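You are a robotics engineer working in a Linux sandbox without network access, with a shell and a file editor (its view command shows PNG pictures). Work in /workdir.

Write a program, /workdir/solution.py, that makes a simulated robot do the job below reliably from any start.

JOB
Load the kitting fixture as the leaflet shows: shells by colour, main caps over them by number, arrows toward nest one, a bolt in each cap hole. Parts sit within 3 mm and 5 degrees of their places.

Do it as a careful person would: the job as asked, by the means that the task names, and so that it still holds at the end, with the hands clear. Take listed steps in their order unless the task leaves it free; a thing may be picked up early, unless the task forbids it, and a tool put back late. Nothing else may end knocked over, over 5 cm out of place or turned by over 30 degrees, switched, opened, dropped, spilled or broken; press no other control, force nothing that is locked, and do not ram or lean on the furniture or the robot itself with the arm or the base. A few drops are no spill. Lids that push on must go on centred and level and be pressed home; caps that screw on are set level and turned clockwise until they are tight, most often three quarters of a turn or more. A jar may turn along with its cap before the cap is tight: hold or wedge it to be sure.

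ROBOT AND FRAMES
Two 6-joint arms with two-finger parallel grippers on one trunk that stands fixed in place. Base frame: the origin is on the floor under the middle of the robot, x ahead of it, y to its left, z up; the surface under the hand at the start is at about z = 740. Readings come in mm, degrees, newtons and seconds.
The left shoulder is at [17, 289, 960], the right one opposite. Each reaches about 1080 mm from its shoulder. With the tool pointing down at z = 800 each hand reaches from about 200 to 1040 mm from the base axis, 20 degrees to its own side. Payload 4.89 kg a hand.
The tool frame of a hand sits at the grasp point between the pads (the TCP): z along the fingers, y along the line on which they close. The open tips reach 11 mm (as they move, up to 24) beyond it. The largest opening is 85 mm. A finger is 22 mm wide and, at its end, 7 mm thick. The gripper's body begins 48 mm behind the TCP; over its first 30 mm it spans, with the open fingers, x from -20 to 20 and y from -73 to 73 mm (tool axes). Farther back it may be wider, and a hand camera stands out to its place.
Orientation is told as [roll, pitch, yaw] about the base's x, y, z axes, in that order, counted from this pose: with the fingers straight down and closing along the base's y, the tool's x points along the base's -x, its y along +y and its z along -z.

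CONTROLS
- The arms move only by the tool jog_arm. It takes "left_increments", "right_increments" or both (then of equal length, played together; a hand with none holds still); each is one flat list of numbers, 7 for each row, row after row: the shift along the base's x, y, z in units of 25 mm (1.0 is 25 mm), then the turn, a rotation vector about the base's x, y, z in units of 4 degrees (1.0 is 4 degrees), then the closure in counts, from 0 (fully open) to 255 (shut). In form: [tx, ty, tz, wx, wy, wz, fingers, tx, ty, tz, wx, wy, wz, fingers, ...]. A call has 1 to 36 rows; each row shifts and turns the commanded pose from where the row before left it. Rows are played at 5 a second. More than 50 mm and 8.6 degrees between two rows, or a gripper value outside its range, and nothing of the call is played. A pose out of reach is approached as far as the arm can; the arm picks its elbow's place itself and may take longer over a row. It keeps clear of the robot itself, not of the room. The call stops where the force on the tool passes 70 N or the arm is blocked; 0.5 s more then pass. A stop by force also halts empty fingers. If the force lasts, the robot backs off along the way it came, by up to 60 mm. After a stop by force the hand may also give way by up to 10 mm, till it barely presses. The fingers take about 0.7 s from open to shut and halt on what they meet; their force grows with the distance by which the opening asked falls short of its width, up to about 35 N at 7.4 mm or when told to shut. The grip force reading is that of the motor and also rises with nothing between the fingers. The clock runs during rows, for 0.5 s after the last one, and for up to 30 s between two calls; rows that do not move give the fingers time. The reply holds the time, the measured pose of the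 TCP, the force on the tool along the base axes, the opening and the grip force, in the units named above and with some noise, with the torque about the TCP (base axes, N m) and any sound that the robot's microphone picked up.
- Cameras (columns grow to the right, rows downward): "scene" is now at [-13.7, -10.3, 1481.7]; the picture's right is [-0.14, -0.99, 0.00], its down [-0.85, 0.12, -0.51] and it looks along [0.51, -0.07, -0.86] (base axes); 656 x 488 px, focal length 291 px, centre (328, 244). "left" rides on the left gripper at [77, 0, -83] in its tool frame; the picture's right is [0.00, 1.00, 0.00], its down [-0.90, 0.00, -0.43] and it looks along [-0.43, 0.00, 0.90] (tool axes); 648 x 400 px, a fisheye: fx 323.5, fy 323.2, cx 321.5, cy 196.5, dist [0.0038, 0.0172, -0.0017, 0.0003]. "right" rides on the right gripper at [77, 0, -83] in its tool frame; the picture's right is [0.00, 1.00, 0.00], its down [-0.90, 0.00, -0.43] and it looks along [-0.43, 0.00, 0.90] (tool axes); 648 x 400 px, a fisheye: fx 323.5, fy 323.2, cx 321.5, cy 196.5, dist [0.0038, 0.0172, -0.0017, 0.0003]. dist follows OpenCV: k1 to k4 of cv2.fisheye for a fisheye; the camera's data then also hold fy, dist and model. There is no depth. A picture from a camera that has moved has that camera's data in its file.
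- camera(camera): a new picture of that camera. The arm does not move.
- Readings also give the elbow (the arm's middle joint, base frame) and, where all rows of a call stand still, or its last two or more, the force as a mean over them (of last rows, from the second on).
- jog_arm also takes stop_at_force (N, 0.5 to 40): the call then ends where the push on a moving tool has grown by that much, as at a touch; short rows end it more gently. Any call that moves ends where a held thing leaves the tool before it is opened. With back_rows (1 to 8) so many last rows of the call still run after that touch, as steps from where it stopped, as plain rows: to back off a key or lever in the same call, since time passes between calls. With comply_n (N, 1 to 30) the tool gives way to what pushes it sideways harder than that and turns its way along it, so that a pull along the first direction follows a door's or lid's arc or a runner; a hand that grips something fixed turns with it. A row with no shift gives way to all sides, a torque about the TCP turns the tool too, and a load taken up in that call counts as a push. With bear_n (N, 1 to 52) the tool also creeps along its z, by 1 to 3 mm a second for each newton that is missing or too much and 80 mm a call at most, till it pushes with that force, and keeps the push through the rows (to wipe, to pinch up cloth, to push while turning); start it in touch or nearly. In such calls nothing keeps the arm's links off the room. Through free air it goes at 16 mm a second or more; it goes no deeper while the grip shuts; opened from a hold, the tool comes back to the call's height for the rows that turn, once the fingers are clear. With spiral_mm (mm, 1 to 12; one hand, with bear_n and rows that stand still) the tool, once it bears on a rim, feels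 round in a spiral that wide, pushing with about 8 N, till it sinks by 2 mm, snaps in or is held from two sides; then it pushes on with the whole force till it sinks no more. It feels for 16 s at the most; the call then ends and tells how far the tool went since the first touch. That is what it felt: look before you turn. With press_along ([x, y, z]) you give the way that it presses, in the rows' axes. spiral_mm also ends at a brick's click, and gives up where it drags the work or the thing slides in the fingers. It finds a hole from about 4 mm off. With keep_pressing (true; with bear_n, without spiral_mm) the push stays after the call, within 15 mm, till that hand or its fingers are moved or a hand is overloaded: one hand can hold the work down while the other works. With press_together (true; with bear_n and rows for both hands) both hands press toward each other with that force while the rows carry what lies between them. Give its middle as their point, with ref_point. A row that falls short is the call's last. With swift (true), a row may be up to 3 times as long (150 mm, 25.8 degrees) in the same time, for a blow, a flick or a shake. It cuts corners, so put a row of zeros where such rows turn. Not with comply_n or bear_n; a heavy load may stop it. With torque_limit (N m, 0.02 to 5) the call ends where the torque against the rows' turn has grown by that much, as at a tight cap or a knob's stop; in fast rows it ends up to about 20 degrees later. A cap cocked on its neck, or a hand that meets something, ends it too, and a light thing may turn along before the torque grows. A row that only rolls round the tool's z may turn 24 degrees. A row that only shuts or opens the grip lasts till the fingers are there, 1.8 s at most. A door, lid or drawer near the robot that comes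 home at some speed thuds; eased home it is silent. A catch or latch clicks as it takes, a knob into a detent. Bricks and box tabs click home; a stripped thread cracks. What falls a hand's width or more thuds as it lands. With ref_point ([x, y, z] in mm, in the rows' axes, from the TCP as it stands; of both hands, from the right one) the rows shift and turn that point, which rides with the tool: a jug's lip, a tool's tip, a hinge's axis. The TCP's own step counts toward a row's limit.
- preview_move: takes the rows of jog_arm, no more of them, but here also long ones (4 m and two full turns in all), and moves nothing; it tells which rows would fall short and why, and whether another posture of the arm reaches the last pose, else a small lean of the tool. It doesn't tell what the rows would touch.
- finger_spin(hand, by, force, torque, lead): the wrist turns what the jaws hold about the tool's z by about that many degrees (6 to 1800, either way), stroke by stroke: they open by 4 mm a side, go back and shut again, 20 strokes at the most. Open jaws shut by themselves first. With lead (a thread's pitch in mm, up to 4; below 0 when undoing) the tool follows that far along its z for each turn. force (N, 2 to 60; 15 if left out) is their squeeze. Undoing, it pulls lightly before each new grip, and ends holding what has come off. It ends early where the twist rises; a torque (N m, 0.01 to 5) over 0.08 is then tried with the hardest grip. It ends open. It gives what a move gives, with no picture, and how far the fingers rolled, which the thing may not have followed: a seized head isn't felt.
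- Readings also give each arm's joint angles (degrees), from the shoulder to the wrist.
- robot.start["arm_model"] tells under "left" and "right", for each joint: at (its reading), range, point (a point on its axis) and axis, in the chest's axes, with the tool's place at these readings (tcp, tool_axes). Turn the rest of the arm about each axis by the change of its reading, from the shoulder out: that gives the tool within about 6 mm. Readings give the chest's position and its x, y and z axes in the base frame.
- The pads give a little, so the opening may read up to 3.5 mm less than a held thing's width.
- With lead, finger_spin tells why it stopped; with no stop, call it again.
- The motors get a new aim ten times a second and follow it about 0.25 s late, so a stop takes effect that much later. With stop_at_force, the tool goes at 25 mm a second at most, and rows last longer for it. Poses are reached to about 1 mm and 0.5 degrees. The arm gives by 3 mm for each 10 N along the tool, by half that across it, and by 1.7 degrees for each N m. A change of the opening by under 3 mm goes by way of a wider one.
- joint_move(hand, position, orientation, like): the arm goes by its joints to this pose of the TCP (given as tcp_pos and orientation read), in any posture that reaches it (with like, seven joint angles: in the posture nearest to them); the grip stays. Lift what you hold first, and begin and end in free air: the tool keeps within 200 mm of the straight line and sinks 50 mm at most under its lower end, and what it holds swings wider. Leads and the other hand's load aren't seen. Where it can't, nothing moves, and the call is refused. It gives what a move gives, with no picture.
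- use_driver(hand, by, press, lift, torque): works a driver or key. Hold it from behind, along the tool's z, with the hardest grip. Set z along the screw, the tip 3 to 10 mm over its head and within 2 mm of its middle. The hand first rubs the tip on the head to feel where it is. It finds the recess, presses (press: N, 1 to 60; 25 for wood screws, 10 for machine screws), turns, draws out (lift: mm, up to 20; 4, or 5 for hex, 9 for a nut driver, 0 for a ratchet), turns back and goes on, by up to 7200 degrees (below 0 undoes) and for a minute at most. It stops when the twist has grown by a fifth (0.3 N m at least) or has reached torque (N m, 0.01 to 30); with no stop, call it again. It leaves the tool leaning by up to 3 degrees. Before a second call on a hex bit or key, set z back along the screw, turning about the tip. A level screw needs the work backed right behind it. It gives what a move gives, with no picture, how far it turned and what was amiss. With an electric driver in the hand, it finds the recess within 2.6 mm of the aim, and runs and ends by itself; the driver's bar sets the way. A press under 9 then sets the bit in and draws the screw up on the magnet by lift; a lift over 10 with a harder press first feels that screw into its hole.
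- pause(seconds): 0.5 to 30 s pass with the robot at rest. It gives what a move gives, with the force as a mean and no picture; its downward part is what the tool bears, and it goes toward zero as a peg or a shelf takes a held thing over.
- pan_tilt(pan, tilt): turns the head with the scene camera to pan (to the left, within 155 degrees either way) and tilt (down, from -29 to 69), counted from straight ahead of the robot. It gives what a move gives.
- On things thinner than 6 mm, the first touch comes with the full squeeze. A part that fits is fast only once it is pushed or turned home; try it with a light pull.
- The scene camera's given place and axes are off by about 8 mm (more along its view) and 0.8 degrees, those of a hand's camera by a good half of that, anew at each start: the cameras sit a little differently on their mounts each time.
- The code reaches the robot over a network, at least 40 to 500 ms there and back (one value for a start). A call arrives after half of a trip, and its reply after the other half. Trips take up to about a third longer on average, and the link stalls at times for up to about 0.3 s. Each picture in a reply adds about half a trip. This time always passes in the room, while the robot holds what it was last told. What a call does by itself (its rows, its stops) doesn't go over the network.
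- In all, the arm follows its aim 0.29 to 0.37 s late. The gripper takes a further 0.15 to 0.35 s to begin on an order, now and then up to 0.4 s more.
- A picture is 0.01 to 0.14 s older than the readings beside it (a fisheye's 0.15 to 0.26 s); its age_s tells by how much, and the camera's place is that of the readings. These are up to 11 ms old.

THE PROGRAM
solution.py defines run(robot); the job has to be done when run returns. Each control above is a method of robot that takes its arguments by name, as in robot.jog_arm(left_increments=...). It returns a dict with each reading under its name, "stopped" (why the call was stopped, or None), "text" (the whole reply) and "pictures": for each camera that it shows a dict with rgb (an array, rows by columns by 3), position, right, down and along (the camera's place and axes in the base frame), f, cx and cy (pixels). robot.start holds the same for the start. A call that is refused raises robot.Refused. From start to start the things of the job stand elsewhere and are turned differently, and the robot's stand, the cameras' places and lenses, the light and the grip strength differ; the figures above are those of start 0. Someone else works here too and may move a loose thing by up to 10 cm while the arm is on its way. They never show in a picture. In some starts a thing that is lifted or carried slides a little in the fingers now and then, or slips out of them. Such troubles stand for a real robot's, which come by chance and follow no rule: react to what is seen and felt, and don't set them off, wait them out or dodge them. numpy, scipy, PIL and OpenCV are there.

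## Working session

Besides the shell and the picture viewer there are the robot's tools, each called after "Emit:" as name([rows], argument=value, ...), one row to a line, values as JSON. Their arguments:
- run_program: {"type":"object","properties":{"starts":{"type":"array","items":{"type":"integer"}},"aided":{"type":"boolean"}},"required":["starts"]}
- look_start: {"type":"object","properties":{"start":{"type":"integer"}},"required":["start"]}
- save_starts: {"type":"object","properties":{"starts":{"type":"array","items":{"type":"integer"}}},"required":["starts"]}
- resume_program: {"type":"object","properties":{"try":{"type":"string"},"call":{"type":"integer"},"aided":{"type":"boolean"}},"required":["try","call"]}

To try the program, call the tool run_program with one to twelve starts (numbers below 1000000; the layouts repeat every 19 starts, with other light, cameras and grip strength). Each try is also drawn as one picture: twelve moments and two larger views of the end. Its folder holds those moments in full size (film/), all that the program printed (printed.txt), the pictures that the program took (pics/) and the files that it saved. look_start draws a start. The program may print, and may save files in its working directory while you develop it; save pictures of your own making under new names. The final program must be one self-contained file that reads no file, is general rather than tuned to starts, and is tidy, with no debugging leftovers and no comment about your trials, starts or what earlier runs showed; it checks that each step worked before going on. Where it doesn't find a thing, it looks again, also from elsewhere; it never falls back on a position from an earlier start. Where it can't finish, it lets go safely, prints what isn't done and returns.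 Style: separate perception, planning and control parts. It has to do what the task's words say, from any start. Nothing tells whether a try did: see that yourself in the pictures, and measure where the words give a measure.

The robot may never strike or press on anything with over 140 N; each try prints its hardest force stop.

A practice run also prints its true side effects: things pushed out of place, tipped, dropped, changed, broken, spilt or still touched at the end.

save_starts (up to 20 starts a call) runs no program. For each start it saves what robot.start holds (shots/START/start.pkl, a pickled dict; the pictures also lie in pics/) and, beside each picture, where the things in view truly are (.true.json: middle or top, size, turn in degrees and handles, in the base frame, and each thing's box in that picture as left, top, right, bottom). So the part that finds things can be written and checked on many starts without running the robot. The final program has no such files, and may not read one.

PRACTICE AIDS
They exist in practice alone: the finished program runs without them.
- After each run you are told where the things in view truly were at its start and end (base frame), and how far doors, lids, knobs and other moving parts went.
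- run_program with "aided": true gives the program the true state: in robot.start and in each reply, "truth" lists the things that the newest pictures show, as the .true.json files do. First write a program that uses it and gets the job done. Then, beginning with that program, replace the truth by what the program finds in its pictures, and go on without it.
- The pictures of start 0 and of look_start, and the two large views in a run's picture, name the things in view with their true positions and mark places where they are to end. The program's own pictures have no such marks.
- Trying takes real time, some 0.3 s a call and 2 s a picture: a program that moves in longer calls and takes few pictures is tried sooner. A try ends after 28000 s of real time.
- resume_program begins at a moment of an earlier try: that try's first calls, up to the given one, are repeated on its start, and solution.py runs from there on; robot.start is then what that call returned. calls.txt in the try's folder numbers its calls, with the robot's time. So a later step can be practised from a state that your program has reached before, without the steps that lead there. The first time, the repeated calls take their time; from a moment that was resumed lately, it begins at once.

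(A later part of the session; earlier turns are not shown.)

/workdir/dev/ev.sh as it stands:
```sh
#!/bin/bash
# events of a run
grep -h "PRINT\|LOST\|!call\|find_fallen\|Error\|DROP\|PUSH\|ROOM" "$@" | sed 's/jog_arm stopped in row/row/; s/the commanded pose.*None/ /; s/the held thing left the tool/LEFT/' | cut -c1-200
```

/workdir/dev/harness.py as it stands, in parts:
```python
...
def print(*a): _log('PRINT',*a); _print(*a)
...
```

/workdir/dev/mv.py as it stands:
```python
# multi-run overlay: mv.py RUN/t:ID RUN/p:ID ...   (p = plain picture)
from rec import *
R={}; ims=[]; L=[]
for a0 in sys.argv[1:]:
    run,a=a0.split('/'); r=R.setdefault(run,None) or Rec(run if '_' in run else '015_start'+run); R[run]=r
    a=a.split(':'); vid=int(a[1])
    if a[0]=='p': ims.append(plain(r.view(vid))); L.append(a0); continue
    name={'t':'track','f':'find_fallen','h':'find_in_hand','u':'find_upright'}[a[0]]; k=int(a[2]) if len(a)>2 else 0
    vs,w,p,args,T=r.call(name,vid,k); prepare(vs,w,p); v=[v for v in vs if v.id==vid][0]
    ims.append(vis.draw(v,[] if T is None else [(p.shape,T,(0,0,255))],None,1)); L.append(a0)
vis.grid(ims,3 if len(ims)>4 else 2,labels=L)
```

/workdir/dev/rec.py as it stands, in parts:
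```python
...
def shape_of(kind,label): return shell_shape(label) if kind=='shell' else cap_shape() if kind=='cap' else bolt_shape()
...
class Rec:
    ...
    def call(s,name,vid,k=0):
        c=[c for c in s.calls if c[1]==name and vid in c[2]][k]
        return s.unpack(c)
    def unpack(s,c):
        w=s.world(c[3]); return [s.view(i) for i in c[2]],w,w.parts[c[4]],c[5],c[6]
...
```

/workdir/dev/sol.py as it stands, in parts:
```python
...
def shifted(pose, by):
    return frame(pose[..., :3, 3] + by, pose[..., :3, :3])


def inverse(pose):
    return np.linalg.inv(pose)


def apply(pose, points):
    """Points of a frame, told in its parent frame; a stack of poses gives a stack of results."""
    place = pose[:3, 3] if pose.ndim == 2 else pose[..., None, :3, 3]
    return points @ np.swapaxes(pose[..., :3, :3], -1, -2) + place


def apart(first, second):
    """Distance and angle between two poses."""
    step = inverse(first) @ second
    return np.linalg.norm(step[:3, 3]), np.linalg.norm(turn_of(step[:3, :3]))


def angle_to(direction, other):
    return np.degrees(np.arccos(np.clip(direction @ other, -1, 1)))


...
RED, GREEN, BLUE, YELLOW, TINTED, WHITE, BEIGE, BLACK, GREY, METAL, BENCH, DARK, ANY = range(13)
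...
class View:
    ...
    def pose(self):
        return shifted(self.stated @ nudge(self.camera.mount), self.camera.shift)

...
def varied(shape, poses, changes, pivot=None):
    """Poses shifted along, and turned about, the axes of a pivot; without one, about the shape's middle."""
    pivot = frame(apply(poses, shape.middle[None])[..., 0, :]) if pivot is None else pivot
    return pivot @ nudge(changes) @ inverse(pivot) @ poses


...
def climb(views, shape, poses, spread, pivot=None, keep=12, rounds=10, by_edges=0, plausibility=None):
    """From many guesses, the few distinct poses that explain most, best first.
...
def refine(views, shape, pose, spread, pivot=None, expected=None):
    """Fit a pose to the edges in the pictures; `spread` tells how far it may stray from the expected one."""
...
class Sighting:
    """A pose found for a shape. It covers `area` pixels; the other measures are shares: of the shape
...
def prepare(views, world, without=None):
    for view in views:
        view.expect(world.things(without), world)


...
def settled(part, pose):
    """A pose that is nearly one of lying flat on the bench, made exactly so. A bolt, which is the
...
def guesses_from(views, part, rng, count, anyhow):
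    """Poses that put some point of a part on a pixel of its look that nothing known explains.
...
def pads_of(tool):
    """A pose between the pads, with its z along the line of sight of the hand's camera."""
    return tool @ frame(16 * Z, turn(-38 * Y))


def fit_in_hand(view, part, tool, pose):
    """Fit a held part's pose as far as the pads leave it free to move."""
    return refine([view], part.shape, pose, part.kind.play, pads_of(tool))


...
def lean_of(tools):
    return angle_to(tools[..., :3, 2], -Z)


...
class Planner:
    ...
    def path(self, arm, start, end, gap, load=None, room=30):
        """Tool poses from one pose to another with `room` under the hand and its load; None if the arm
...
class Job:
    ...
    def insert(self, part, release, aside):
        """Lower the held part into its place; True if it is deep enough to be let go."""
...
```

```bash
cd /workdir; export OMP_NUM_THREADS=1 OPENBLAS_NUM_THREADS=1; cat > dev/h12.py <<'EOF'
# all in-hand calls with a large recorded slide: steady against slid, with truth
from rec import *
out=[]
for run in sys.argv[2:]:
    r=Rec(run); n=0
    for c in r.calls:
        if c[1]!='find_in_hand': continue
        tool,held=c[5]; d,a=apart(tool@held,c[6]); kind=c[3]['parts'][c[4]][0]
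        sh=shape_of(kind,RED if kind=='shell' else None); dm=np.linalg.norm(apply(tool@held,sh.middle)-apply(c[6],sh.middle)); a=angle_to((tool@held)[:3,2],c[6][:3,2])
        if dm<3.5 and a<7: continue
        tr=[t for t in r.views[c[2][0]][5] or [] if kind in t['name']]
        if not tr: continue
        t=min(tr,key=lambda t:np.linalg.norm(apply(tool@held,sh.middle)-t['centre']))
        if np.linalg.norm(apply(tool@held,sh.middle)-t['centre'])>35: continue
        if kind=='bolt' and run=='016_start23':
            n+=1
            if n%3: continue
        vs,w,p,_,T=r.unpack(c); v=vs[0]; prepare([v],w,p); pads=pads_of(tool); shape=p.shape; play=p.kind.play*(p.kind.play>1)
        st=Sighting([v],shape,refine([v],shape,tool@held,p.kind.play*(1,1,0,1,1,1),pads))
        slides = np.random.default_rng(0).normal(size=(12000, 6)) * 1.7 * play
        slides[::2, :3] += 9 * -Z @ pads[:3, :3] * (1, 0, 1)
        starts = climb([v], shape, varied(shape, tool @ held, slides, pads), play / 2, pads, 20, 12, by_edges=1.5)
        ss=[st]+[Sighting([v],shape,fit_in_hand(v,p,tool,s)) for s in starts]
        err=lambda s:np.linalg.norm(apply(s.pose,shape.middle)-t['centre'])+abs(angle_to(s.pose[:3,2],Z)-t['tilt'])/3
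        out.append(dict(run=run,vid=v.id,kind=kind,gap=v.gap,lean=lean_of(tool),S=np.array([(s.suits,s.adds,s.traced,s.area,s.shown,err(s),*(inverse(pads)@s.pose@inverse(tool@held)@pads)[:3,3]) for s in ss])))
pickle.dump(out,open(sys.argv[1],'wb')); print(len(out))
EOF
(python dev/h12.py /tmp/hA.pkl 016_start20 016_start21 016_start23 015_start9 015_start10 015_start11 015_start12 015_start13 015_start14 > /tmp/a1.txt 2>&1 &
python dev/h12.py /tmp/hB.pkl 016_start24 016_start25 016_start26 015_start15 015_start16 015_start17 015_start18 015_start19 015_start22 > /tmp/a2.txt 2>&1 &) ; sed -n 150,215p runs/016_start26/log.txt | cut -c1-215 | grep -v "settle\|preview" | grep "green\|feel\|DROP"
```

```text
 784.8    LOST green shell in note_drop [535.4  50.8 823.5]
 807.4    find_fallen green shell [93, 94, 95] [ 557.1   -8.5  765.4   17.5 -121.2 -117.3] s0.64 a0.04 e0.60 n2151  TRUE d=[ 0.5 -0.7  1.9] yaw=178.0 tilt=90 2.3s
 836.5    find_fallen green shell [94, 95, 96, 97, 98] [ 556.9   -8.   765.1   16.3 -119.3 -119.1] s0.76 a0.18 e0.64 n6684  TRUE d=[ 0.4 -0.3  2. ] yaw=178.0 tilt=90 3.7s
 836.5 transfer green shell call 391 None 1.5s
 857.9    feel [-0.8  0.2 -0.9] F [0.1, -0.8, 0.3]
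 865.2    feel [-0.2  0.3 -0.8] F [-0.3, -0.2, -0.4]
 865.2    LOST green shell in push_free [405.1   5.1 765. ]
 867.2 PUSH green shell True call 398 0.9s
 890.2    find_fallen green shell [99, 100, 101] [416.8   0.9 757.   20.6  86.7 103.3] s0.77 a0.22 e0.66 n2219  TRUE d=[ 0.2 -0.5  0.5] yaw=5.0 tilt=73 2.6s
 919.6    find_fallen green shell [100, 101, 102, 103, 104] [417.5   1.  756.7  17.8  85.3 104.2] s0.82 a0.36 e0.68 n9577  TRUE d=[ 0.5 -0.2  0.6] yaw=5.0 tilt=73 3.2s
 919.6 transfer green shell call 420 ('left', '[420.9  11.4 774.2  44.5  31.9]', 52, 72) 2.0s
 930.7    track green shell [105] [417.3   1.1 756.8  19.3  84.9 103.9] s0.58 a0.11 e0.71 n1785 d [ 0.1 -0.1  0.1  0.5  0.6 -0.9] TRUE d=[ 0.6 -0.3  0.7] yaw=5.0 tilt=73 0.1s
 930.7    LOST green shell in confirm [425.5  10.8 760.6]
 930.7 PRINT green shell: it is not where it was
 953.9    find_fallen green shell [106, 107, 108] [416.4   1.6 755.7  21.3  85.8 107.8] s0.67 a0.08 e0.61 n2354  TRUE d=[-0.5  0.3 -0.4] yaw=5.0 tilt=73 2.9s
 981.5    find_fallen green shell [108, 107, 109, 110, 111] [417.5   0.8 756.9  18.1  86.3 103.8] s0.81 a0.34 e0.68 n9124  TRUE d=[ 0.6 -0.4  0.5] yaw=5.0 tilt=73 3.2s
 981.5 transfer green shell call 446 ('left', '[421.1  11.4 774.3  45.4  31.8]', 52, 72) 2.0s
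1003.3    track green shell [112] [417.2   0.8 757.2  19.3  85.7 102.4] s0.66 a0.21 e0.72 n1890 d [ 0.  -0.3  0.3 -0.   0.  -1.7] TRUE d=[ 0.6 -0.7  0.8] yaw=5.0 tilt=73 0.1s
1011.6    feel [-1.   1.  -0.7] F [-0.2, 1.1, -1.2]
1011.6    track green shell [113] [417.4   1.  757.2  19.   86.2 103.5] s0.53 a0.07 e0.45 n3930 d [0.  0.4 0.  0.2 0.3 1.1] TRUE d=[ 0.6 -0.3  0.9] yaw=5.0 tilt=73 0.1s
1011.6    LOST green shell in confirm [425.6  10.3 760.8]
1011.6 PRINT green shell: it is no longer between the fingers
1035.0    find_fallen green shell [114, 115, 116] [417.    0.7 757.5  18.4  86.4 103. ] s0.69 a0.16 e0.64 n2584  TRUE d=[ 0.2 -0.5  1.1] yaw=5.0 tilt=73 3.2s
1065.7    find_fallen green shell [115, 116, 117, 118, 119] [417.5   0.9 757.   17.7  85.3 104.4] s0.80 a0.33 e0.67 n9761  TRUE d=[ 0.6 -0.3  0.9] yaw=5.0 tilt=73 3.2s
1065.7 transfer green shell call 479 ('left', '[420.9  11.3 774.6  44.4  32.2]', 52, 72) 1.9s
1076.6    track green shell [120] [417.3   0.7 757.1  23.1  82.3 100.9] s0.59 a0.11 e0.67 n1738 d [ 0.8 -1.2  0.2  1.3  0.8 -5.8] TRUE d=[ 1.4 -1.5  1.1] yaw=5.0 tilt=73 0.1s
1076.6    LOST green shell in confirm [425.6  10.7 760.9]
1076.6 PRINT green shell: it is not where it was
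1100.8    find_fallen green shell [121, 122, 123] [416.7   0.6 757.9  19.2  88.5 101.9] s0.73 a0.22 e0.65 n2836  TRUE d=[ 0.1 -0.6  1.1] yaw=5.0 tilt=73 2.5s
1130.5    find_fallen green shell [122, 123, 124, 125, 126] [417.4   0.7 757.3  17.2  86.3 103.7] s0.83 a0.38 e0.65 n10252  TRUE d=[ 0.5 -0.4  1. ] yaw=5.0 tilt=73 3.9s
1130.5 transfer green shell call 506 ('left', '[420.8  11.4 774.7  45.3  31.6]', 52, 72) 2.1s
1141.9    track green shell [127] [417.3   0.8 757.3  17.6  85.9 104. ] s0.61 a0.14 e0.70 n1853 d [-0.1  0.   0.1  0.4  0.1 -0. ] TRUE d=[ 0.3 -0.4  1.1] yaw=5.0 tilt=73 0.1s
1147.1    feel [-2.   0.6 -0.7] F [0.1, -0.1, 0.2]
1147.1    track green shell [128] [417.6   0.9 757.3  21.2  83.9 101.7] s0.56 a0.10 e0.44 n3648 d [ 1.  -0.5  0.1  0.9  0.6 -4. ] TRUE d=[ 1.4 -0.9  1.1] yaw=5.0 tilt=73 0.1s
1147.1    LOST green shell in confirm [425.3  10.6 761.1]
1147.1 PRINT green shell: it is no longer between the fingers
1170.8    find_fallen green shell [129, 130, 131] [417.    0.8 757.   18.   86.5 103.3] s0.69 a0.14 e0.63 n2581  TRUE d=[ 0.1 -0.4  0.7] yaw=5.0 tilt=73 2.5s
1200.3    find_fallen green shell [130, 131, 132, 133, 134] [417.4   0.6 756.9  17.7  85.9 103.9] s0.82 a0.34 e0.67 n9784  TRUE d=[ 0.5 -0.6  0.7] yaw=5.0 tilt=73 3.9s
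1200.3 transfer green shell call 536 ('left', '[420.9  11.1 774.4  45.   31.8]', 52, 72) 2.2s
1212.2    track green shell [135] [417.3   1.3 757.   19.1  85.1 103.7] s0.58 a0.10 e0.69 n1837 d [ 0.1  0.4  0.1  0.7  0.4 -1.1] TRUE d=[ 0.6 -0.1  0.8] yaw=5.0 tilt=73 0.1s
1212.2    LOST green shell in confirm [425.5  10.4 760.7]
1212.2 PRINT green shell: it is not where it was
1235.5    find_fallen green shell [136, 137, 138] [417.1   0.8 756.6  19.4  86.4 104.9] s0.68 a0.11 e0.63 n2363  TRUE d=[ 0.3 -0.4  0.3] yaw=5.0 tilt=73 2.2s
1260.6    find_fallen green shell [138, 137, 139, 140, 141] [417.5   0.7 757.   18.   86.1 103.5] s0.80 a0.32 e0.67 n9129  TRUE d=[ 0.6 -0.6  0.7] yaw=5.0 tilt=73 2.9s
1283.8    feel [-1.2 -1.1 -1.1] F [-0.6, -0.9, 0.1]
1291.0 DROP red shell [-139.8 -163.7   44. ]
1343.8    track green shell [145, 146, 147, 148, 149] [417.4   1.  757.   17.8  86.1 104.6] s0.69 a0.01 e0.63 n4150 d [-0.2  0.4  0.1  0.5  0.2  0.9] TRUE d=[ 0.4 -0.1  0.8] yaw=5.0 tilt=73 0.3s
```

```bash
cd /workdir; grep -n "green shell\|DROP\|PUSH" runs/016_start25/log.txt | cut -c1-200 | grep -v "   track green shell \[[0-9]*, " | awk 'NR<=48'
```

```text
8: 113.9    find_upright green shell [15, 16, 17, 18, 19, 20] [351.7  52.7 740.   -0.    0.   30.8] s0.94 a0.60 e0.83 n6375  TRUE d=[-0.3  0.7  0.3] yaw=-59.0 tilt=0 1.7s
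33: 174.7 DROP blue shell [-138.7   57.2   39.9]
62: 287.1 DROP red shell [-33.1  75.6  84.5]
81: 372.2 transfer green shell call 200 ('right', '[351.7  52.7 776.4   0.   30.8]', 19, 39) 1.0s
82: 377.0    track green shell [53] [351.6  53.  740.   -0.    0.   31.2] s0.95 a0.61 e0.89 n8326 d [-0.1  0.3  0.   0.  -0.   0.5] TRUE d=[-0.4  1.   0.3] yaw=-59.0 tilt=0 0.1s
85: 380.9    track green shell [54] [351.8  52.9 740.    0.   -0.   31. ] s0.93 a0.58 e0.83 n16353 d [ 0.1 -0.   0.   0.  -0.  -0.2] TRUE d=[-0.2  0.9  0.3] yaw=-59.0 tilt=0 0.1s
88: 386.5    find_in_hand green shell [55] [396.  -37.  776.   -0.2  -1.   11. ] s0.92 a0.48 e0.83 n16878 slide [ 0.1  0.6  0.1  0.3 -0.2 -0.2] TRUE d=[-1.3  0.   1.2] yaw=-79.0 tilt=1 0.3s
90: 390.5 DROP green shell [-1.  -0.1 84.7]
91: 392.7 PRINT green shell: it slipped out of the fingers
92: 392.7    LOST green shell in note_drop [533.7 -99.6 824.7]
93: 412.1    find_fallen green shell [56, 57, 58] [479.2 -51.  781.   -1.8 161.    0.3] s1.00 a0.24 e0.85 n2877  TRUE d=[1.5 0.1 1.4] yaw=91.0 tilt=169 2.0s
94: 439.4    find_fallen green shell [57, 56, 59, 60, 61] [479.2 -50.9 780.7 178.1   2.   25.8] s1.00 a0.29 e0.76 n9782  TRUE d=[0.9 0.1 1. ] yaw=91.0 tilt=169 3.1s
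96: 439.4 transfer green shell call 237 ('right', '[476.7 -39.2 788.1  47.5  75.4]', 52, 72) 2.9s
97: 449.5    track green shell [62] [ 479.2  -47.6  780.5 -177.3  -14.1  -26. ] s0.99 a0.47 e0.26 n2501 d [ 0.1  3.6 -0.2 -0.8 -0.2  7.7] TRUE d=[1.  3.8 0.8] yaw=91.0 tilt=169 0.1s
98: 449.5    LOST green shell in confirm [482.9 -50.9 768. ]
99: 449.5 PRINT green shell: it is not where it was
100: 470.9    find_fallen green shell [63, 64, 65] [479.3 -51.4 781.4  -1.5 161.1   0.8] s1.00 a0.26 e0.72 n3043  TRUE d=[ 1.6 -0.2  1.9] yaw=91.0 tilt=169 3.0s
101: 499.4    find_fallen green shell [64, 65, 66, 67, 68] [ 478.8  -51.2  780.6 -177.9   -1.7  -22. ] s1.00 a0.31 e0.75 n9957  TRUE d=[0.  0.  0.8] yaw=91.0 tilt=169 3.8s
103: 499.4 transfer green shell call 264 ('right', '[477.8 -60.1 785.3  47.2 -75. ]', 52, 72) 3.0s
104: 520.7    track green shell [69] [478.9 -50.5 780.6 177.4   3.6  22.3] s1.00 a0.29 e0.75 n2579 d [ 0.2  0.2 -0.  -2.  -0.3  1. ] TRUE d=[0.2 0.3 0.7] yaw=91.0 tilt=169 0.1s
107: 528.1    track green shell [70] [479.5 -49.2 780.5 176.2   8.3  22.2] s1.00 a0.35 e0.32 n6555 d [ 0.7  1.2 -0.  -1.4  0.   2.9] TRUE d=[0.8 1.4 0.7] yaw=91.0 tilt=169 0.1s
110: 537.8    find_in_hand green shell [71] [ 400.7 -115.3  796.2  119.6   17.3   28. ] s0.95 a0.30 e0.73 n6535 slide [-0.3 -0.3 -0.3  0.7 -0.6 -0.8] TRUE d=[ 0.7 -0.3  0.9] yaw=94.0 tilt=121 0.4s
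112: 543.4    find_in_hand green shell [72] [ 345.9 -258.9  768.9   89.6   22.4   24.5] s0.78 a0.33 e0.77 n6514 slide [-0.2 -1.3  0.   0.   0.8 -0. ] TRUE d=[-0.5 -1.4  0.6] yaw=83.0 tilt=92 0.5s
115: 550.9    track green shell [73] [ 341.5 -250.2  749.5   88.    22.3   22.3] s0.78 a-0.02 e0.37 n4579 d [-3.2  7.1 -0.   0.   0.  -1.6] TRUE d=[-1.2  2.1  0.5] yaw=134.0 tilt=90 0.1s
116: 550.9    LOST green shell in confirm [ 351.  -269.   749.5]
117: 550.9    LOST green shell in put_down [ 351.  -269.   749.5]
118: 571.3    find_fallen green shell [74, 75, 76] [ 456.4 -103.1  801.9 -110.2 -122.4  -34.4] s0.91 a0.08 e0.46 n1836   2.9s
119: 598.8    find_fallen green shell [75, 76, 77, 78, 79] None   3.1s
120: 638.5    find_fallen green shell [80, 81, 82, 83] [ 342.  -252.5  750.2   87.2   21.7   22.3] s0.73 a0.15 e0.63 n7401  TRUE d=[-0.8 -0.2  1.4] yaw=134.0 tilt=90 3.9s
121: 671.0    find_fallen green shell [82, 81, 84, 85, 86] [ 341.9 -252.5  750.5   87.7   22.3   22. ] s0.77 a0.22 e0.66 n11300  TRUE d=[-0.8 -0.2  1.6] yaw=134.0 tilt=90 2.6s
123: 671.0 transfer green shell call 331 ('right', '[ 347.  -262.   766.2   45.   -61.7]', 52, 72) 2.7s
124: 688.1    track green shell [87] [ 342.2 -252.7  749.5   88.1   21.4   21.4] s0.73 a0.16 e0.71 n1042 d [ 0.1 -0.3  0.  -0.  -0.  -0.9] TRUE d=[-0.8 -0.5  0.5] yaw=134.0 tilt=90 0.1s
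127: 693.4    track green shell [88] [ 344.9 -255.9  749.5   88.4   20.    20. ] s0.80 a0.26 e0.35 n2472 d [ 2.4 -3.3 -0.   0.  -0.  -1.8] TRUE d=[ 1.6 -3.8  0.5] yaw=134.0 tilt=90 0.1s
131: 700.0 PRINT green shell: it slipped out of the fingers
132: 700.0    LOST green shell in note_drop [ 347.7 -262.6  767.9]
133: 720.8    find_fallen green shell [89, 90, 91] [ 461.5 -197.2  810.5 -124.5  124.4  -14.2] s0.99 a0.02 e0.46 n2897   2.9s
134: 748.7    find_fallen green shell [90, 91, 92, 93, 94] None   2.5s
135: 780.1    find_fallen green shell [95, 96, 97, 98] [ 333.2 -242.1  750.2   86.9   26.9   27.1] s0.75 a0.19 e0.63 n7834  TRUE d=[-0.3  0.   1.3] yaw=-18.0 tilt=90 3.8s
136: 814.0    find_fallen green shell [97, 98, 99, 100, 101] [ 333.2 -242.1  750.1   86.8   26.8   27.1] s0.76 a0.20 e0.65 n11157  TRUE d=[-0.3 -0.   1.1] yaw=-18.0 tilt=90 3.1s
138: 814.0 transfer green shell call 390 ('right', '[ 339.3 -251.   766.2   45.   -55.6]', 52, 72) 3.5s
139: 827.1    LOST green shell in look [ 340.7 -253.   749.5]
140: 827.1 PRINT green shell: it is not where it was
141: 848.6    find_fallen green shell [103, 104, 105] [ 462.   -31.   813.2  -25.6 -168.4   17.2] s0.89 a0.02 e0.50 n1120   2.4s
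142: 875.4    find_fallen green shell [104, 105, 106, 107, 108] [450.8 -11.6 779.4  18.9 123.9  29.7] s0.94 a0.02 e0.44 n5110   4.2s
144: 875.4 transfer green shell call 417 ('right', '[440.6   0.6 795.3  44.1  52.8]', 52, 72) 3.4s
145: 888.6    track green shell [109] [446.5  -9.6 778.9  28.4 120.7  26.1] s0.94 a0.00 e0.26 n2210 d [-3.9  0.5 -0.3  1.2 -0.5 -8.6]  0.1s
146: 888.6    LOST green shell in confirm [461.5  -8.3 772.2]
147: 888.6 PRINT green shell: it is not where it was
```

```bash
cd /workdir; dev/ev.sh runs/016_start23/log.txt | grep -v "bolt" | awk '$1<4000' | cut -c1-175 | head -75
```

```text
 185.8 DROP blue shell [-147.3  111.2   42.2]
 188.0 PRINT blue shell: it slipped out of the fingers
 188.0    LOST blue shell in note_drop [438.2  61.2 782.2]
 210.8    find_fallen blue shell [28, 29, 30] [391.1  60.8 766.7  93.9 144.1  -8.1] s0.92 a0.46 e0.69 n2849  TRUE d=[-0.1  0.8  0.6] yaw=24.0 tilt=165 3.2s
 241.3    find_fallen blue shell [29, 30, 31, 32, 33] [391.1  60.6 766.7 145.6 -94.   14.6] s0.93 a0.50 e0.69 n9841  TRUE d=[0.2 0.2 0.7] yaw=24.0 tilt=165 3.9s
 338.1    LOST blue shell in put_down [ 391.  -149.   749.5]
 359.0    find_fallen blue shell [45, 46, 47] None   2.4s
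 393.8    find_fallen blue shell [48, 49, 50, 51] None   3.3s
 439.2    find_fallen blue shell [52, 53, 54, 55, 56, 57] None   5.0s
 521.6    find_fallen blue shell [58, 59, 60, 61, 62, 63, 64, 65, 66, 67, 68, 69] None   11.0s
 521.6 PRINT blue shell: it was not found
 566.1    find_fallen blue shell [70, 71, 72] None   2.8s
 610.9    find_fallen blue shell [73, 74, 75, 76] None   3.4s
 656.4    find_fallen blue shell [77, 78, 79, 80, 81, 82] None   5.4s
 739.2    find_fallen blue shell [83, 84, 85, 86, 87, 88, 89, 90, 91, 92, 93, 94] None   9.9s
 739.2 PRINT blue shell: it was not found
 847.6 DROP red shell [-189.2 -194.    28.3]
 849.9 PRINT red shell: it slipped out of the fingers
 849.9    LOST red shell in note_drop [ 396.1 -244.   768.4]
 875.0    find_fallen red shell [107, 108, 109] [ 377.9 -256.8  740.7   -0.6   -0.4  101.9] s0.95 a0.63 e0.91 n7338  TRUE d=[ 0.8 -0.8  0.9] yaw=-168.0 tilt=0 3.1s
 905.5    find_fallen red shell [108, 109, 110, 111, 112] [ 377.6 -256.8  741.     0.2   -0.1  -78.1] s0.94 a0.61 e0.90 n25112  TRUE d=[ 0.5 -0.8  1.2] yaw=-168.0 tilt=0 3.1s
 968.9 DROP yellow shell [  -1.5 -186.8   85.1]
 971.2 PRINT yellow shell: it slipped out of the fingers
 971.2    LOST yellow shell in note_drop [ 583.9 -236.9  825.1]
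 992.5    find_fallen yellow shell [121, 122, 123] [ 595.2 -251.9  774.9    2.8    0.3 -153.1] s0.96 a0.64 e0.92 n8263   2.8s
1022.7    find_fallen yellow shell [123, 121, 124, 125, 126] [ 594.9 -251.9  775.     1.9    0.2 -153.1] s0.97 a0.65 e0.90 n25418   4.6s
1045.0    LOST yellow shell in miss [ 594.8 -252.8  789.2]
1045.0 PRINT yellow shell: the fingers did not get hold of it
1075.2    find_fallen yellow shell [129, 130, 131] [ 596.7 -250.4  774.4    0.2    0.7 -152.6] s0.96 a0.64 e0.91 n8532   2.4s
1104.1    find_fallen yellow shell [130, 131, 132, 133, 134] [ 597.  -250.2  774.7    1.     0.8 -152.7] s0.96 a0.64 e0.90 n25909   4.1s
1130.1    LOST yellow shell in miss [ 596.5 -249.8  789.1]
1130.1 PRINT yellow shell: the fingers did not get hold of it
1157.0    find_fallen yellow shell [137, 138, 139] [ 598.1 -249.6  774.5    2.8    1.8 -152.7] s0.97 a0.65 e0.94 n8284   2.6s
1186.0    find_fallen yellow shell [139, 137, 140, 141, 142] [ 597.8 -250.2  774.8    1.3    0.7 -152.9] s0.97 a0.65 e0.92 n25316   3.2s
1205.2    LOST yellow shell in push_free [ 565.8 -322.   788. ]
1207.0 PUSH yellow shell True call 532 0.4s
1231.0    find_fallen yellow shell [143, 144, 145] [ 599.  -260.6  765.    26.8    9.1 -146.8] s0.97 a0.64 e0.91 n7272   2.1s
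1259.6    find_fallen yellow shell [144, 143, 146, 147, 148] [ 599.2 -260.8  765.2    6.4  -21.3   30.1] s0.98 a0.64 e0.86 n24340   3.9s
1259.6 PUSH yellow shell False call 552 0.1s
1259.6 ROOM yellow shell False call 552
1259.6    LOST yellow shell in advance [ 595.  -263.4  777.5]
1259.6 PRINT yellow shell: no way to grip it was found
1296.6    find_fallen yellow shell [149, 150, 151] [ 599.6 -261.   765.4   29.3    7.6 -147.3] s0.97 a0.64 e0.92 n7808   2.4s
1324.7    find_fallen yellow shell [151, 149, 152, 153, 154] [ 599.4 -261.   765.4    5.9  -21.6   29.9] s0.97 a0.65 e0.92 n24570   3.5s
1324.7 PUSH yellow shell False call 574 0.1s
1324.7 ROOM yellow shell False call 574
1324.7    LOST yellow shell in advance [ 595.1 -263.6  777.7]
1324.7 PRINT yellow shell: no way to grip it was found
1448.9 DROP cap 2 [ 0.1 93.4 99. ]
1450.9 PRINT cap 2: it slipped out of the fingers
1450.9    LOST cap 2 in note_drop [585.5  43.3 839. ]
1472.5    find_fallen cap 2 [168, 169, 170] [586.4  43.4 773.4  -0.2  -0.    0.1] s0.88 a0.10 e0.72 n25725  TRUE d=[ 0.4 -0.5 -0.2] yaw=-90.0 tilt=0 3.0s
1500.4    find_fallen cap 2 [169, 170, 171, 172, 173] [586.3  43.1 773.5  -0.4  -0.1   0. ] s0.87 a0.13 e0.70 n72906  TRUE d=[ 0.2 -0.6 -0.1] yaw=-90.0 tilt=0 4.3s
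```

```bash
cd /workdir; export OMP_NUM_THREADS=1 OPENBLAS_NUM_THREADS=1; sed -n 36,64p runs/016_start23/log.txt | cut -c1-200 | grep -v "settle\|preview"; grep -n "transfer yellow\|close" runs/016_start23/log.txt | awk -F: '$1>110 && $1<190' | cut -c1-150; cat /tmp/a1.txt /tmp/a2.txt; python dev/mv.py 016_start23/p:43 016_start23/p:44 016_start23/p:52 016_start23/p:128 016_start23/p:146 016_start23/p:147 016_start25/p:102 016_start25/p:103 016_start25/p:88
```

```text
 210.8    find_fallen blue shell [28, 29, 30] [391.1  60.8 766.7  93.9 144.1  -8.1] s0.92 a0.46 e0.69 n2849  TRUE d=[-0.1  0.8  0.6] yaw=24.0 tilt=165 3.2s
 241.3    find_fallen blue shell [29, 30, 31, 32, 33] [391.1  60.6 766.7 145.6 -94.   14.6] s0.93 a0.50 e0.69 n9841  TRUE d=[0.2 0.2 0.7] yaw=24.0 tilt=165 3.9s
 241.3    track red shell [29, 30, 31, 32, 33] [450.7 -55.  740.   -0.   -0.  -93.7] s0.93 a0.57 e0.86 n11671 d [-0.  -0.2  0.  -0.  -0.  -0.2] TRUE d=[ 0.7 -0.   0.3] yaw=-4.0 tilt=0 0.4s
 241.3    track green shell [29, 30, 31, 32, 33] [376.5 138.5 740.    0.   -0.  -78.8] s0.96 a0.62 e0.85 n23614 d [-0.2 -0.   0.  -0.  -0.  -0.5] TRUE d=[ 0.5 -0.5  0.3] yaw=-169.0 tilt=0 0.5s
 241.3    track yellow shell [29, 30, 31, 32, 33] [400.5  14.4 740.    0.   -0.  -61.3] s0.93 a0.58 e0.81 n23567 d [-0.  -2.2  0.   0.  -0.  -1. ]  0.6s
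 241.3 transfer blue shell call 117 ('right', '[401.2  66.8 774.3  46.   13.2]', 52, 72) 4.3s
 257.6    track blue shell [34] [391.   60.9 766.8 144.7 -94.5  14.3] s0.98 a0.59 e0.85 n2656 d [-0.2  0.2  0.1 -0.3  0.4 -0.7] TRUE d=[0.  0.5 0.8] yaw=24.0 tilt=165 0.1s
 263.8    feel [ 0.3 -0.1 -0.2] F [0.2, -0.6, 0.2]
 263.8    track blue shell [35] [391.   60.8 766.8 144.3 -94.8  14.6] s0.97 a0.59 e0.84 n6050 d [-0.1 -0.2 -0.  -0.2 -0.1 -0.3] TRUE d=[-0.   0.3  0.8] yaw=24.0 tilt=165 0.1s
 266.9    close 52 53.2 misreading [-0.   0.   0.1 -0.   0.1 -0. ] 41.8 call 125
 266.9    release [-207.7  -99.     9.5  -69.3   69.3  -69.3] tool [ 370.2 -149.   763.3   45.3   -0. ] fall 1.8 n 37 2.1s
 273.0    find_in_hand blue shell [36] [ 398.6   -0.3  807.5 -117.3   89.1  -51.3] s1.00 a0.53 e0.62 n6096 slide [-0.3 -0.4 -0.3  0.  -0.5  0. ] TRUE d=[-0.1  0.   1.2] yaw=23.0 tilt=134 0.3s
 273.0    release [-207.7  -99.     9.5  -69.3   69.3  -69.3] tool [ 370.3 -148.6  763.4   44.8    0. ] fall 2.3 n 22 1.8s
 279.2    find_in_hand blue shell [37] [ 378.7 -149.1  764.1  -69.4   69.8  -69.1] s0.67 a0.05 e0.79 n6168 slide [-0.3 -0.6 -0.2 -0.1  0.   0.3] TRUE d=[-1.1 -0.1  1. ] yaw=38.0 tilt=90 0.5s
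 285.0    feel [-0.9 -0.   1. ] F [0.3, 0.3, 0.5]
 289.1    track blue shell [38] [ 375.8 -148.2  749.5  -69.7   68.6  -68.6] s0.77 a-0.01 e0.44 n4267 d [-1.9  1.  -0.   0.   0.   0.9] TRUE d=[-0.9  1.   0.5] yaw=12.0 tilt=90 0.1s
 289.1 transfer blue shell call 139 ('right', '[ 386.6 -148.1  766.2   45.     0.9]', 52, 72) 2.8s
 298.8    track blue shell [39] [ 377.8 -148.2  749.5  -68.7   70.2  -70.2] s0.79 a0.25 e0.55 n1066 d [ 1.9 -0.4  0.   0.  -0.  -2.2] TRUE d=[1.  0.5 0.5] yaw=12.0 tilt=90 0.1s
 303.2    feel [-0.2  0.7 -1.3] F [0.4, 0.0, -0.1]
 303.2    track blue shell [40] [ 378.8 -148.   749.5  -69.3   69.3  -69.3] s0.83 a0.33 e0.30 n2573 d [ 1.   0.5 -0.   0.  -0.   1.3] TRUE d=[2.1 1.  0.5] yaw=12.0 tilt=90 0.1s
 306.3    close 52 53.0 misreading [-0.3  1.   1.   9.2  0.1  0.1] 41.7 call 146
 306.3    release [-194.5  -99.     0.     0.     0.   -90. ] tool [ 375.6 -149.   763.4   44.7   -0. ] fall 12.8 n 32 1.7s
 309.8    find_in_hand blue shell [41] [ 375.7 -147.3  781.7  -63.    64.3  -74.2] s0.78 a0.01 e0.37 n2881 slide [11.9 -0.  -9.5  0.   1.3  0.2] TRUE d=[-0.2  0.3 16.5] yaw=-1.0 tilt=90 0.4s
 309.8    release [-194.5  -99.     0.     0.     0.   -90. ] tool [ 390.7 -149.   763.3   46.     0.2] fall 10.7 n 32 1.7s
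 317.5    find_in_hand blue shell [42] [ 406.9 -148.8  772.     2.9   -1.1  -89.6] s1.00 a0.02 e0.72 n2519 slide [-11.4  -0.4   9.8  -0.9   6.9   0.3] TRUE d=[-0.7 -0.   1.2] yaw=-180.0 tilt=3 0.6s
 317.5    release [-207.7  -99.     9.5  -69.3   69.3  -69.3] tool [ 387.2 -148.5  764.5   37.1    0.6] fall 0.0 n 30 1.9s
111: 844.6    close 19 18.7 misreading [ 0.5 -0.   1.2  0.   0.8  0. ] 41.6 call 379
124: 923.4    close 19 19.0 misreading [ 0.8  0.   1.8  0.1  0.7 -0. ] 41.7 call 413
132: 941.5 transfer yellow shell call 426 ('right', '[400.5  14.4 776.4   0.  118.7]', 19, 39) 1.4s
137: 959.0    close 19 19.1 misreading [ 0.6  0.   1.5  0.1  0.6 -0. ] 41.9 call 433
149:1022.7 transfer yellow shell call 463 ('right', '[ 594.2 -252.2  804.1    1.4  116.8]', 52, 72) 3.2s
154:1045.0    close 52 38.0 misreading [ 0.   0.  -0.   0.  -0.1  0. ] 41.3 call 470
162:1104.1 transfer yellow shell call 495 ('right', '[ 596.7 -250.6  803.8    0.9  -62.7]', 52, 72) 2.7s
167:1130.1    close 52 38.3 misreading [ 0.   0.1 -0.1  0.1  0.  -0. ] 42.1 call 502
186:1259.6 transfer yellow shell call 552 None 2.7s
```

View /workdir/v/a.png

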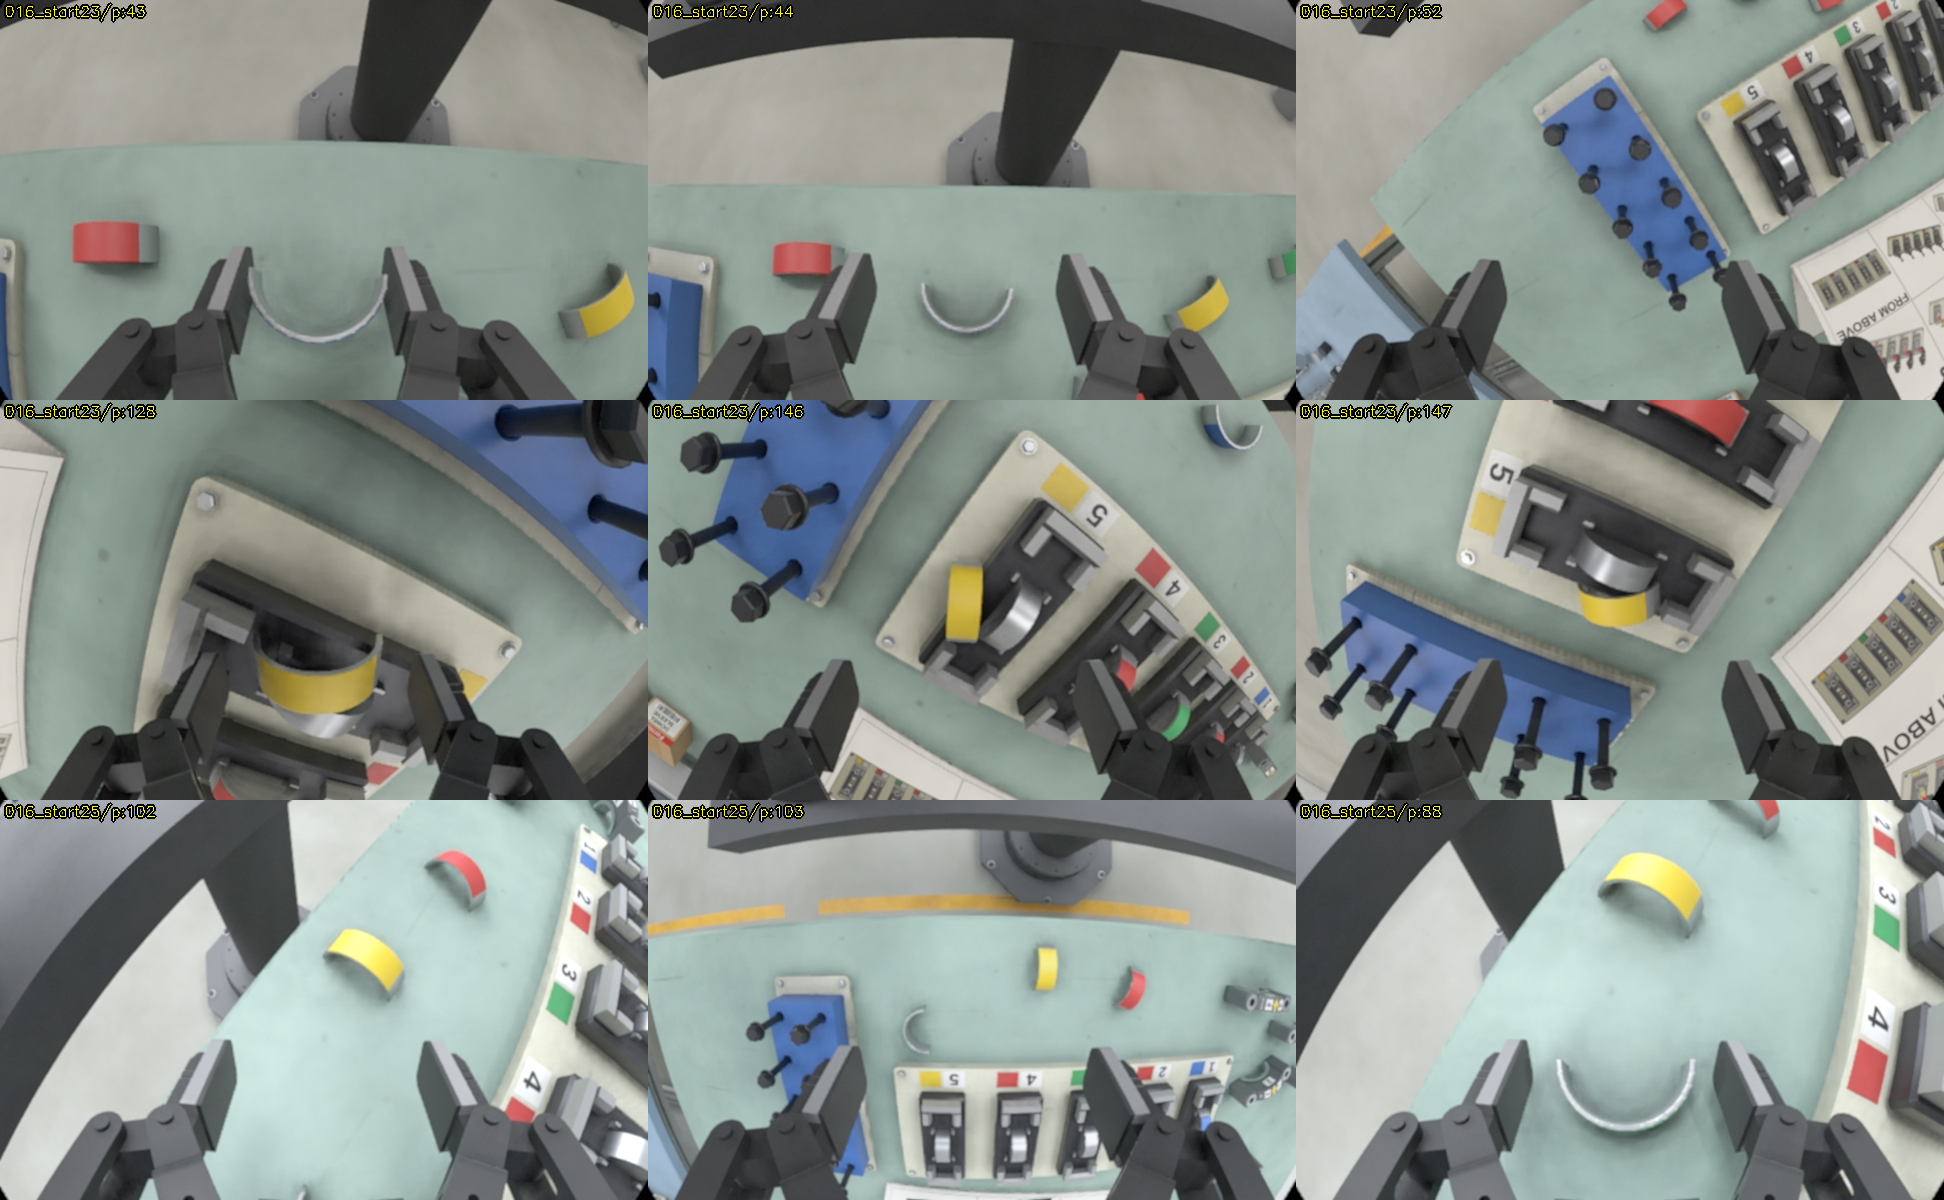

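```bash
cd /workdir; export OMP_NUM_THREADS=1 OPENBLAS_NUM_THREADS=1; cat /tmp/a1.txt /tmp/a2.txt; sed -n 65,72p runs/016_start23/log.txt | cut -c1-200; cat > /tmp/q1.py <<'EOF'
import sys; sys.path.insert(0,'/workdir/dev')
from rec import *
for run,ref,vids in (('016_start23',('find_in_hand',43),(45,48,52,70,73)),('016_start25',('find_fallen',84),(74,)),('016_start25',('find_fallen',99),(89,))):
    r=Rec(run); T0=r.call(*ref)[4]
    for vid in vids:
        vs,w,p,args,T=r.call('find_fallen',vid); prepare(vs,w,p)
        P=settled(p,shifted(T0,(749.5-apply(T0,p.shape.middle)[2])*Z))
        P=refine(vs,p.shape,climb(vs,p.shape,P[None],np.array([5,5,0,0,0,6.]),by_edges=1.5)[0],np.array([2,2,0,0,0,3.]))
        s=Sighting(vs,p.shape,P); print(run,vid,apply(P,p.shape.middle),'s%.2f a%.2f e%.2f n%d merit %.0f'%(s.suits,s.adds,s.traced,s.area,s.merit),[ '%.2f/%.2f/%.2f/%d'%(q.suits,q.adds,q.traced,q.area) for q in (Sighting([v],p.shape,P) for v in vs)])
        if T is not None: s=Sighting(vs,p.shape,T); print('    found merit',s.merit)
        g=guesses_from(vs,p,np.random.default_rng(len(vs)),12000,True); m=apply(g,p.shape.middle[None])[:,0]; d=np.linalg.norm(m-apply(P,p.shape.middle),axis=1); print('    guesses',len(g),'near',(d<25).sum(),(d<10).sum())
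EOF
python /tmp/q1.py; python dev/mv.py 016_start23/p:45 016_start23/p:46 016_start23/p:47 016_start23/p:48 016_start23/p:49 016_start23/p:50
```

```text
 325.6    find_in_hand blue shell [43] [ 375.3 -148.1  779.4  -57.5   57.1  -76. ] s0.80 a0.03 e0.39 n2856 slide [12.2  0.5 -9.   0.4 -6.7  0.1] TRUE d=[-2.  1. 16.] yaw=-180.0 tilt=82 0.5s
 332.4    settle [ 0.3 -0.4  3.3]
 333.6    feel [ 1.5 -0.3 14.2] F [-0.7, 0.2, 4.9]
 338.1    track blue shell [44] [ 381.1 -149.4  749.5  -69.4   69.   -69. ] s0.76 a0.22 e0.56 n971 d [ 3.3 -0.4  0.   0.  -0.   0.3] TRUE d=[0.3 0.6 0.5] yaw=14.0 tilt=90 0.1s
 338.1    LOST blue shell in put_down [ 391.  -149.   749.5]
 359.0    find_fallen blue shell [45, 46, 47] None   2.4s
 393.8    find_fallen blue shell [48, 49, 50, 51] None   3.3s
 439.2    find_fallen blue shell [52, 53, 54, 55, 56, 57] None   5.0s
016_start23 45 [ 394.81 -150.04  749.5 ] s0.45 a-0.17 e0.40 n2339 merit -413 ['0.44/-0.13/0.45/371', '0.39/-0.18/0.36/1415', '0.61/-0.19/0.37/552']
    guesses 36000 near 126 18
016_start23 48 [ 396.33 -149.46  749.5 ] s0.45 a-0.17 e0.39 n9836 merit -1662 ['0.70/0.00/0.45/1063', '0.39/-0.12/0.35/3832', '0.55/-0.24/0.41/1692', '0.38/-0.23/0.37/3249']
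    guesses 48000 near 550 66
016_start23 52 [ 393.59 -149.87  749.5 ] s0.45 a-0.25 e0.53 n2262 merit -410 ['0.00/0.00/0.00/0', '0.40/-0.26/0.38/323', '0.42/-0.13/0.45/906', '0.45/-0.42/0.55/453', '0.48/-0.44/0.62/279', '0.54/-0.15/0.73/300']
    guesses 72000 near 376 57
016_start23 70 [ 395.95 -149.15  749.5 ] s0.45 a-0.24 e0.53 n2040 merit -350 ['0.57/0.02/0.80/220', '0.45/-0.28/0.42/865', '0.43/-0.26/0.43/953']
    guesses 36000 near 59 9
016_start23 73 [ 397.02 -149.29  749.5 ] s0.50 a-0.06 e0.43 n9672 merit -445 ['0.75/0.06/0.36/993', '0.50/-0.06/0.39/2593', '0.49/-0.12/0.41/2741', '0.44/-0.04/0.50/3344']
    guesses 48000 near 764 91
016_start25 74 [ 348.72 -264.63  749.5 ] s0.61 a-0.04 e0.52 n2224 merit 56 ['0.32/-0.52/0.59/383', '0.63/-0.16/0.50/676', '0.70/0.19/0.46/1164']
    found merit 194.48928523248927
    guesses 36000 near 623 87
016_start25 89 [ 340.59 -253.19  749.5 ] s0.58 a-0.13 e0.57 n1921 merit -82 ['0.45/-0.34/0.58/386', '0.61/-0.11/0.50/652', '0.62/-0.04/0.59/883']
    found merit 143.6020759359954
    guesses 36000 near 701 102
```

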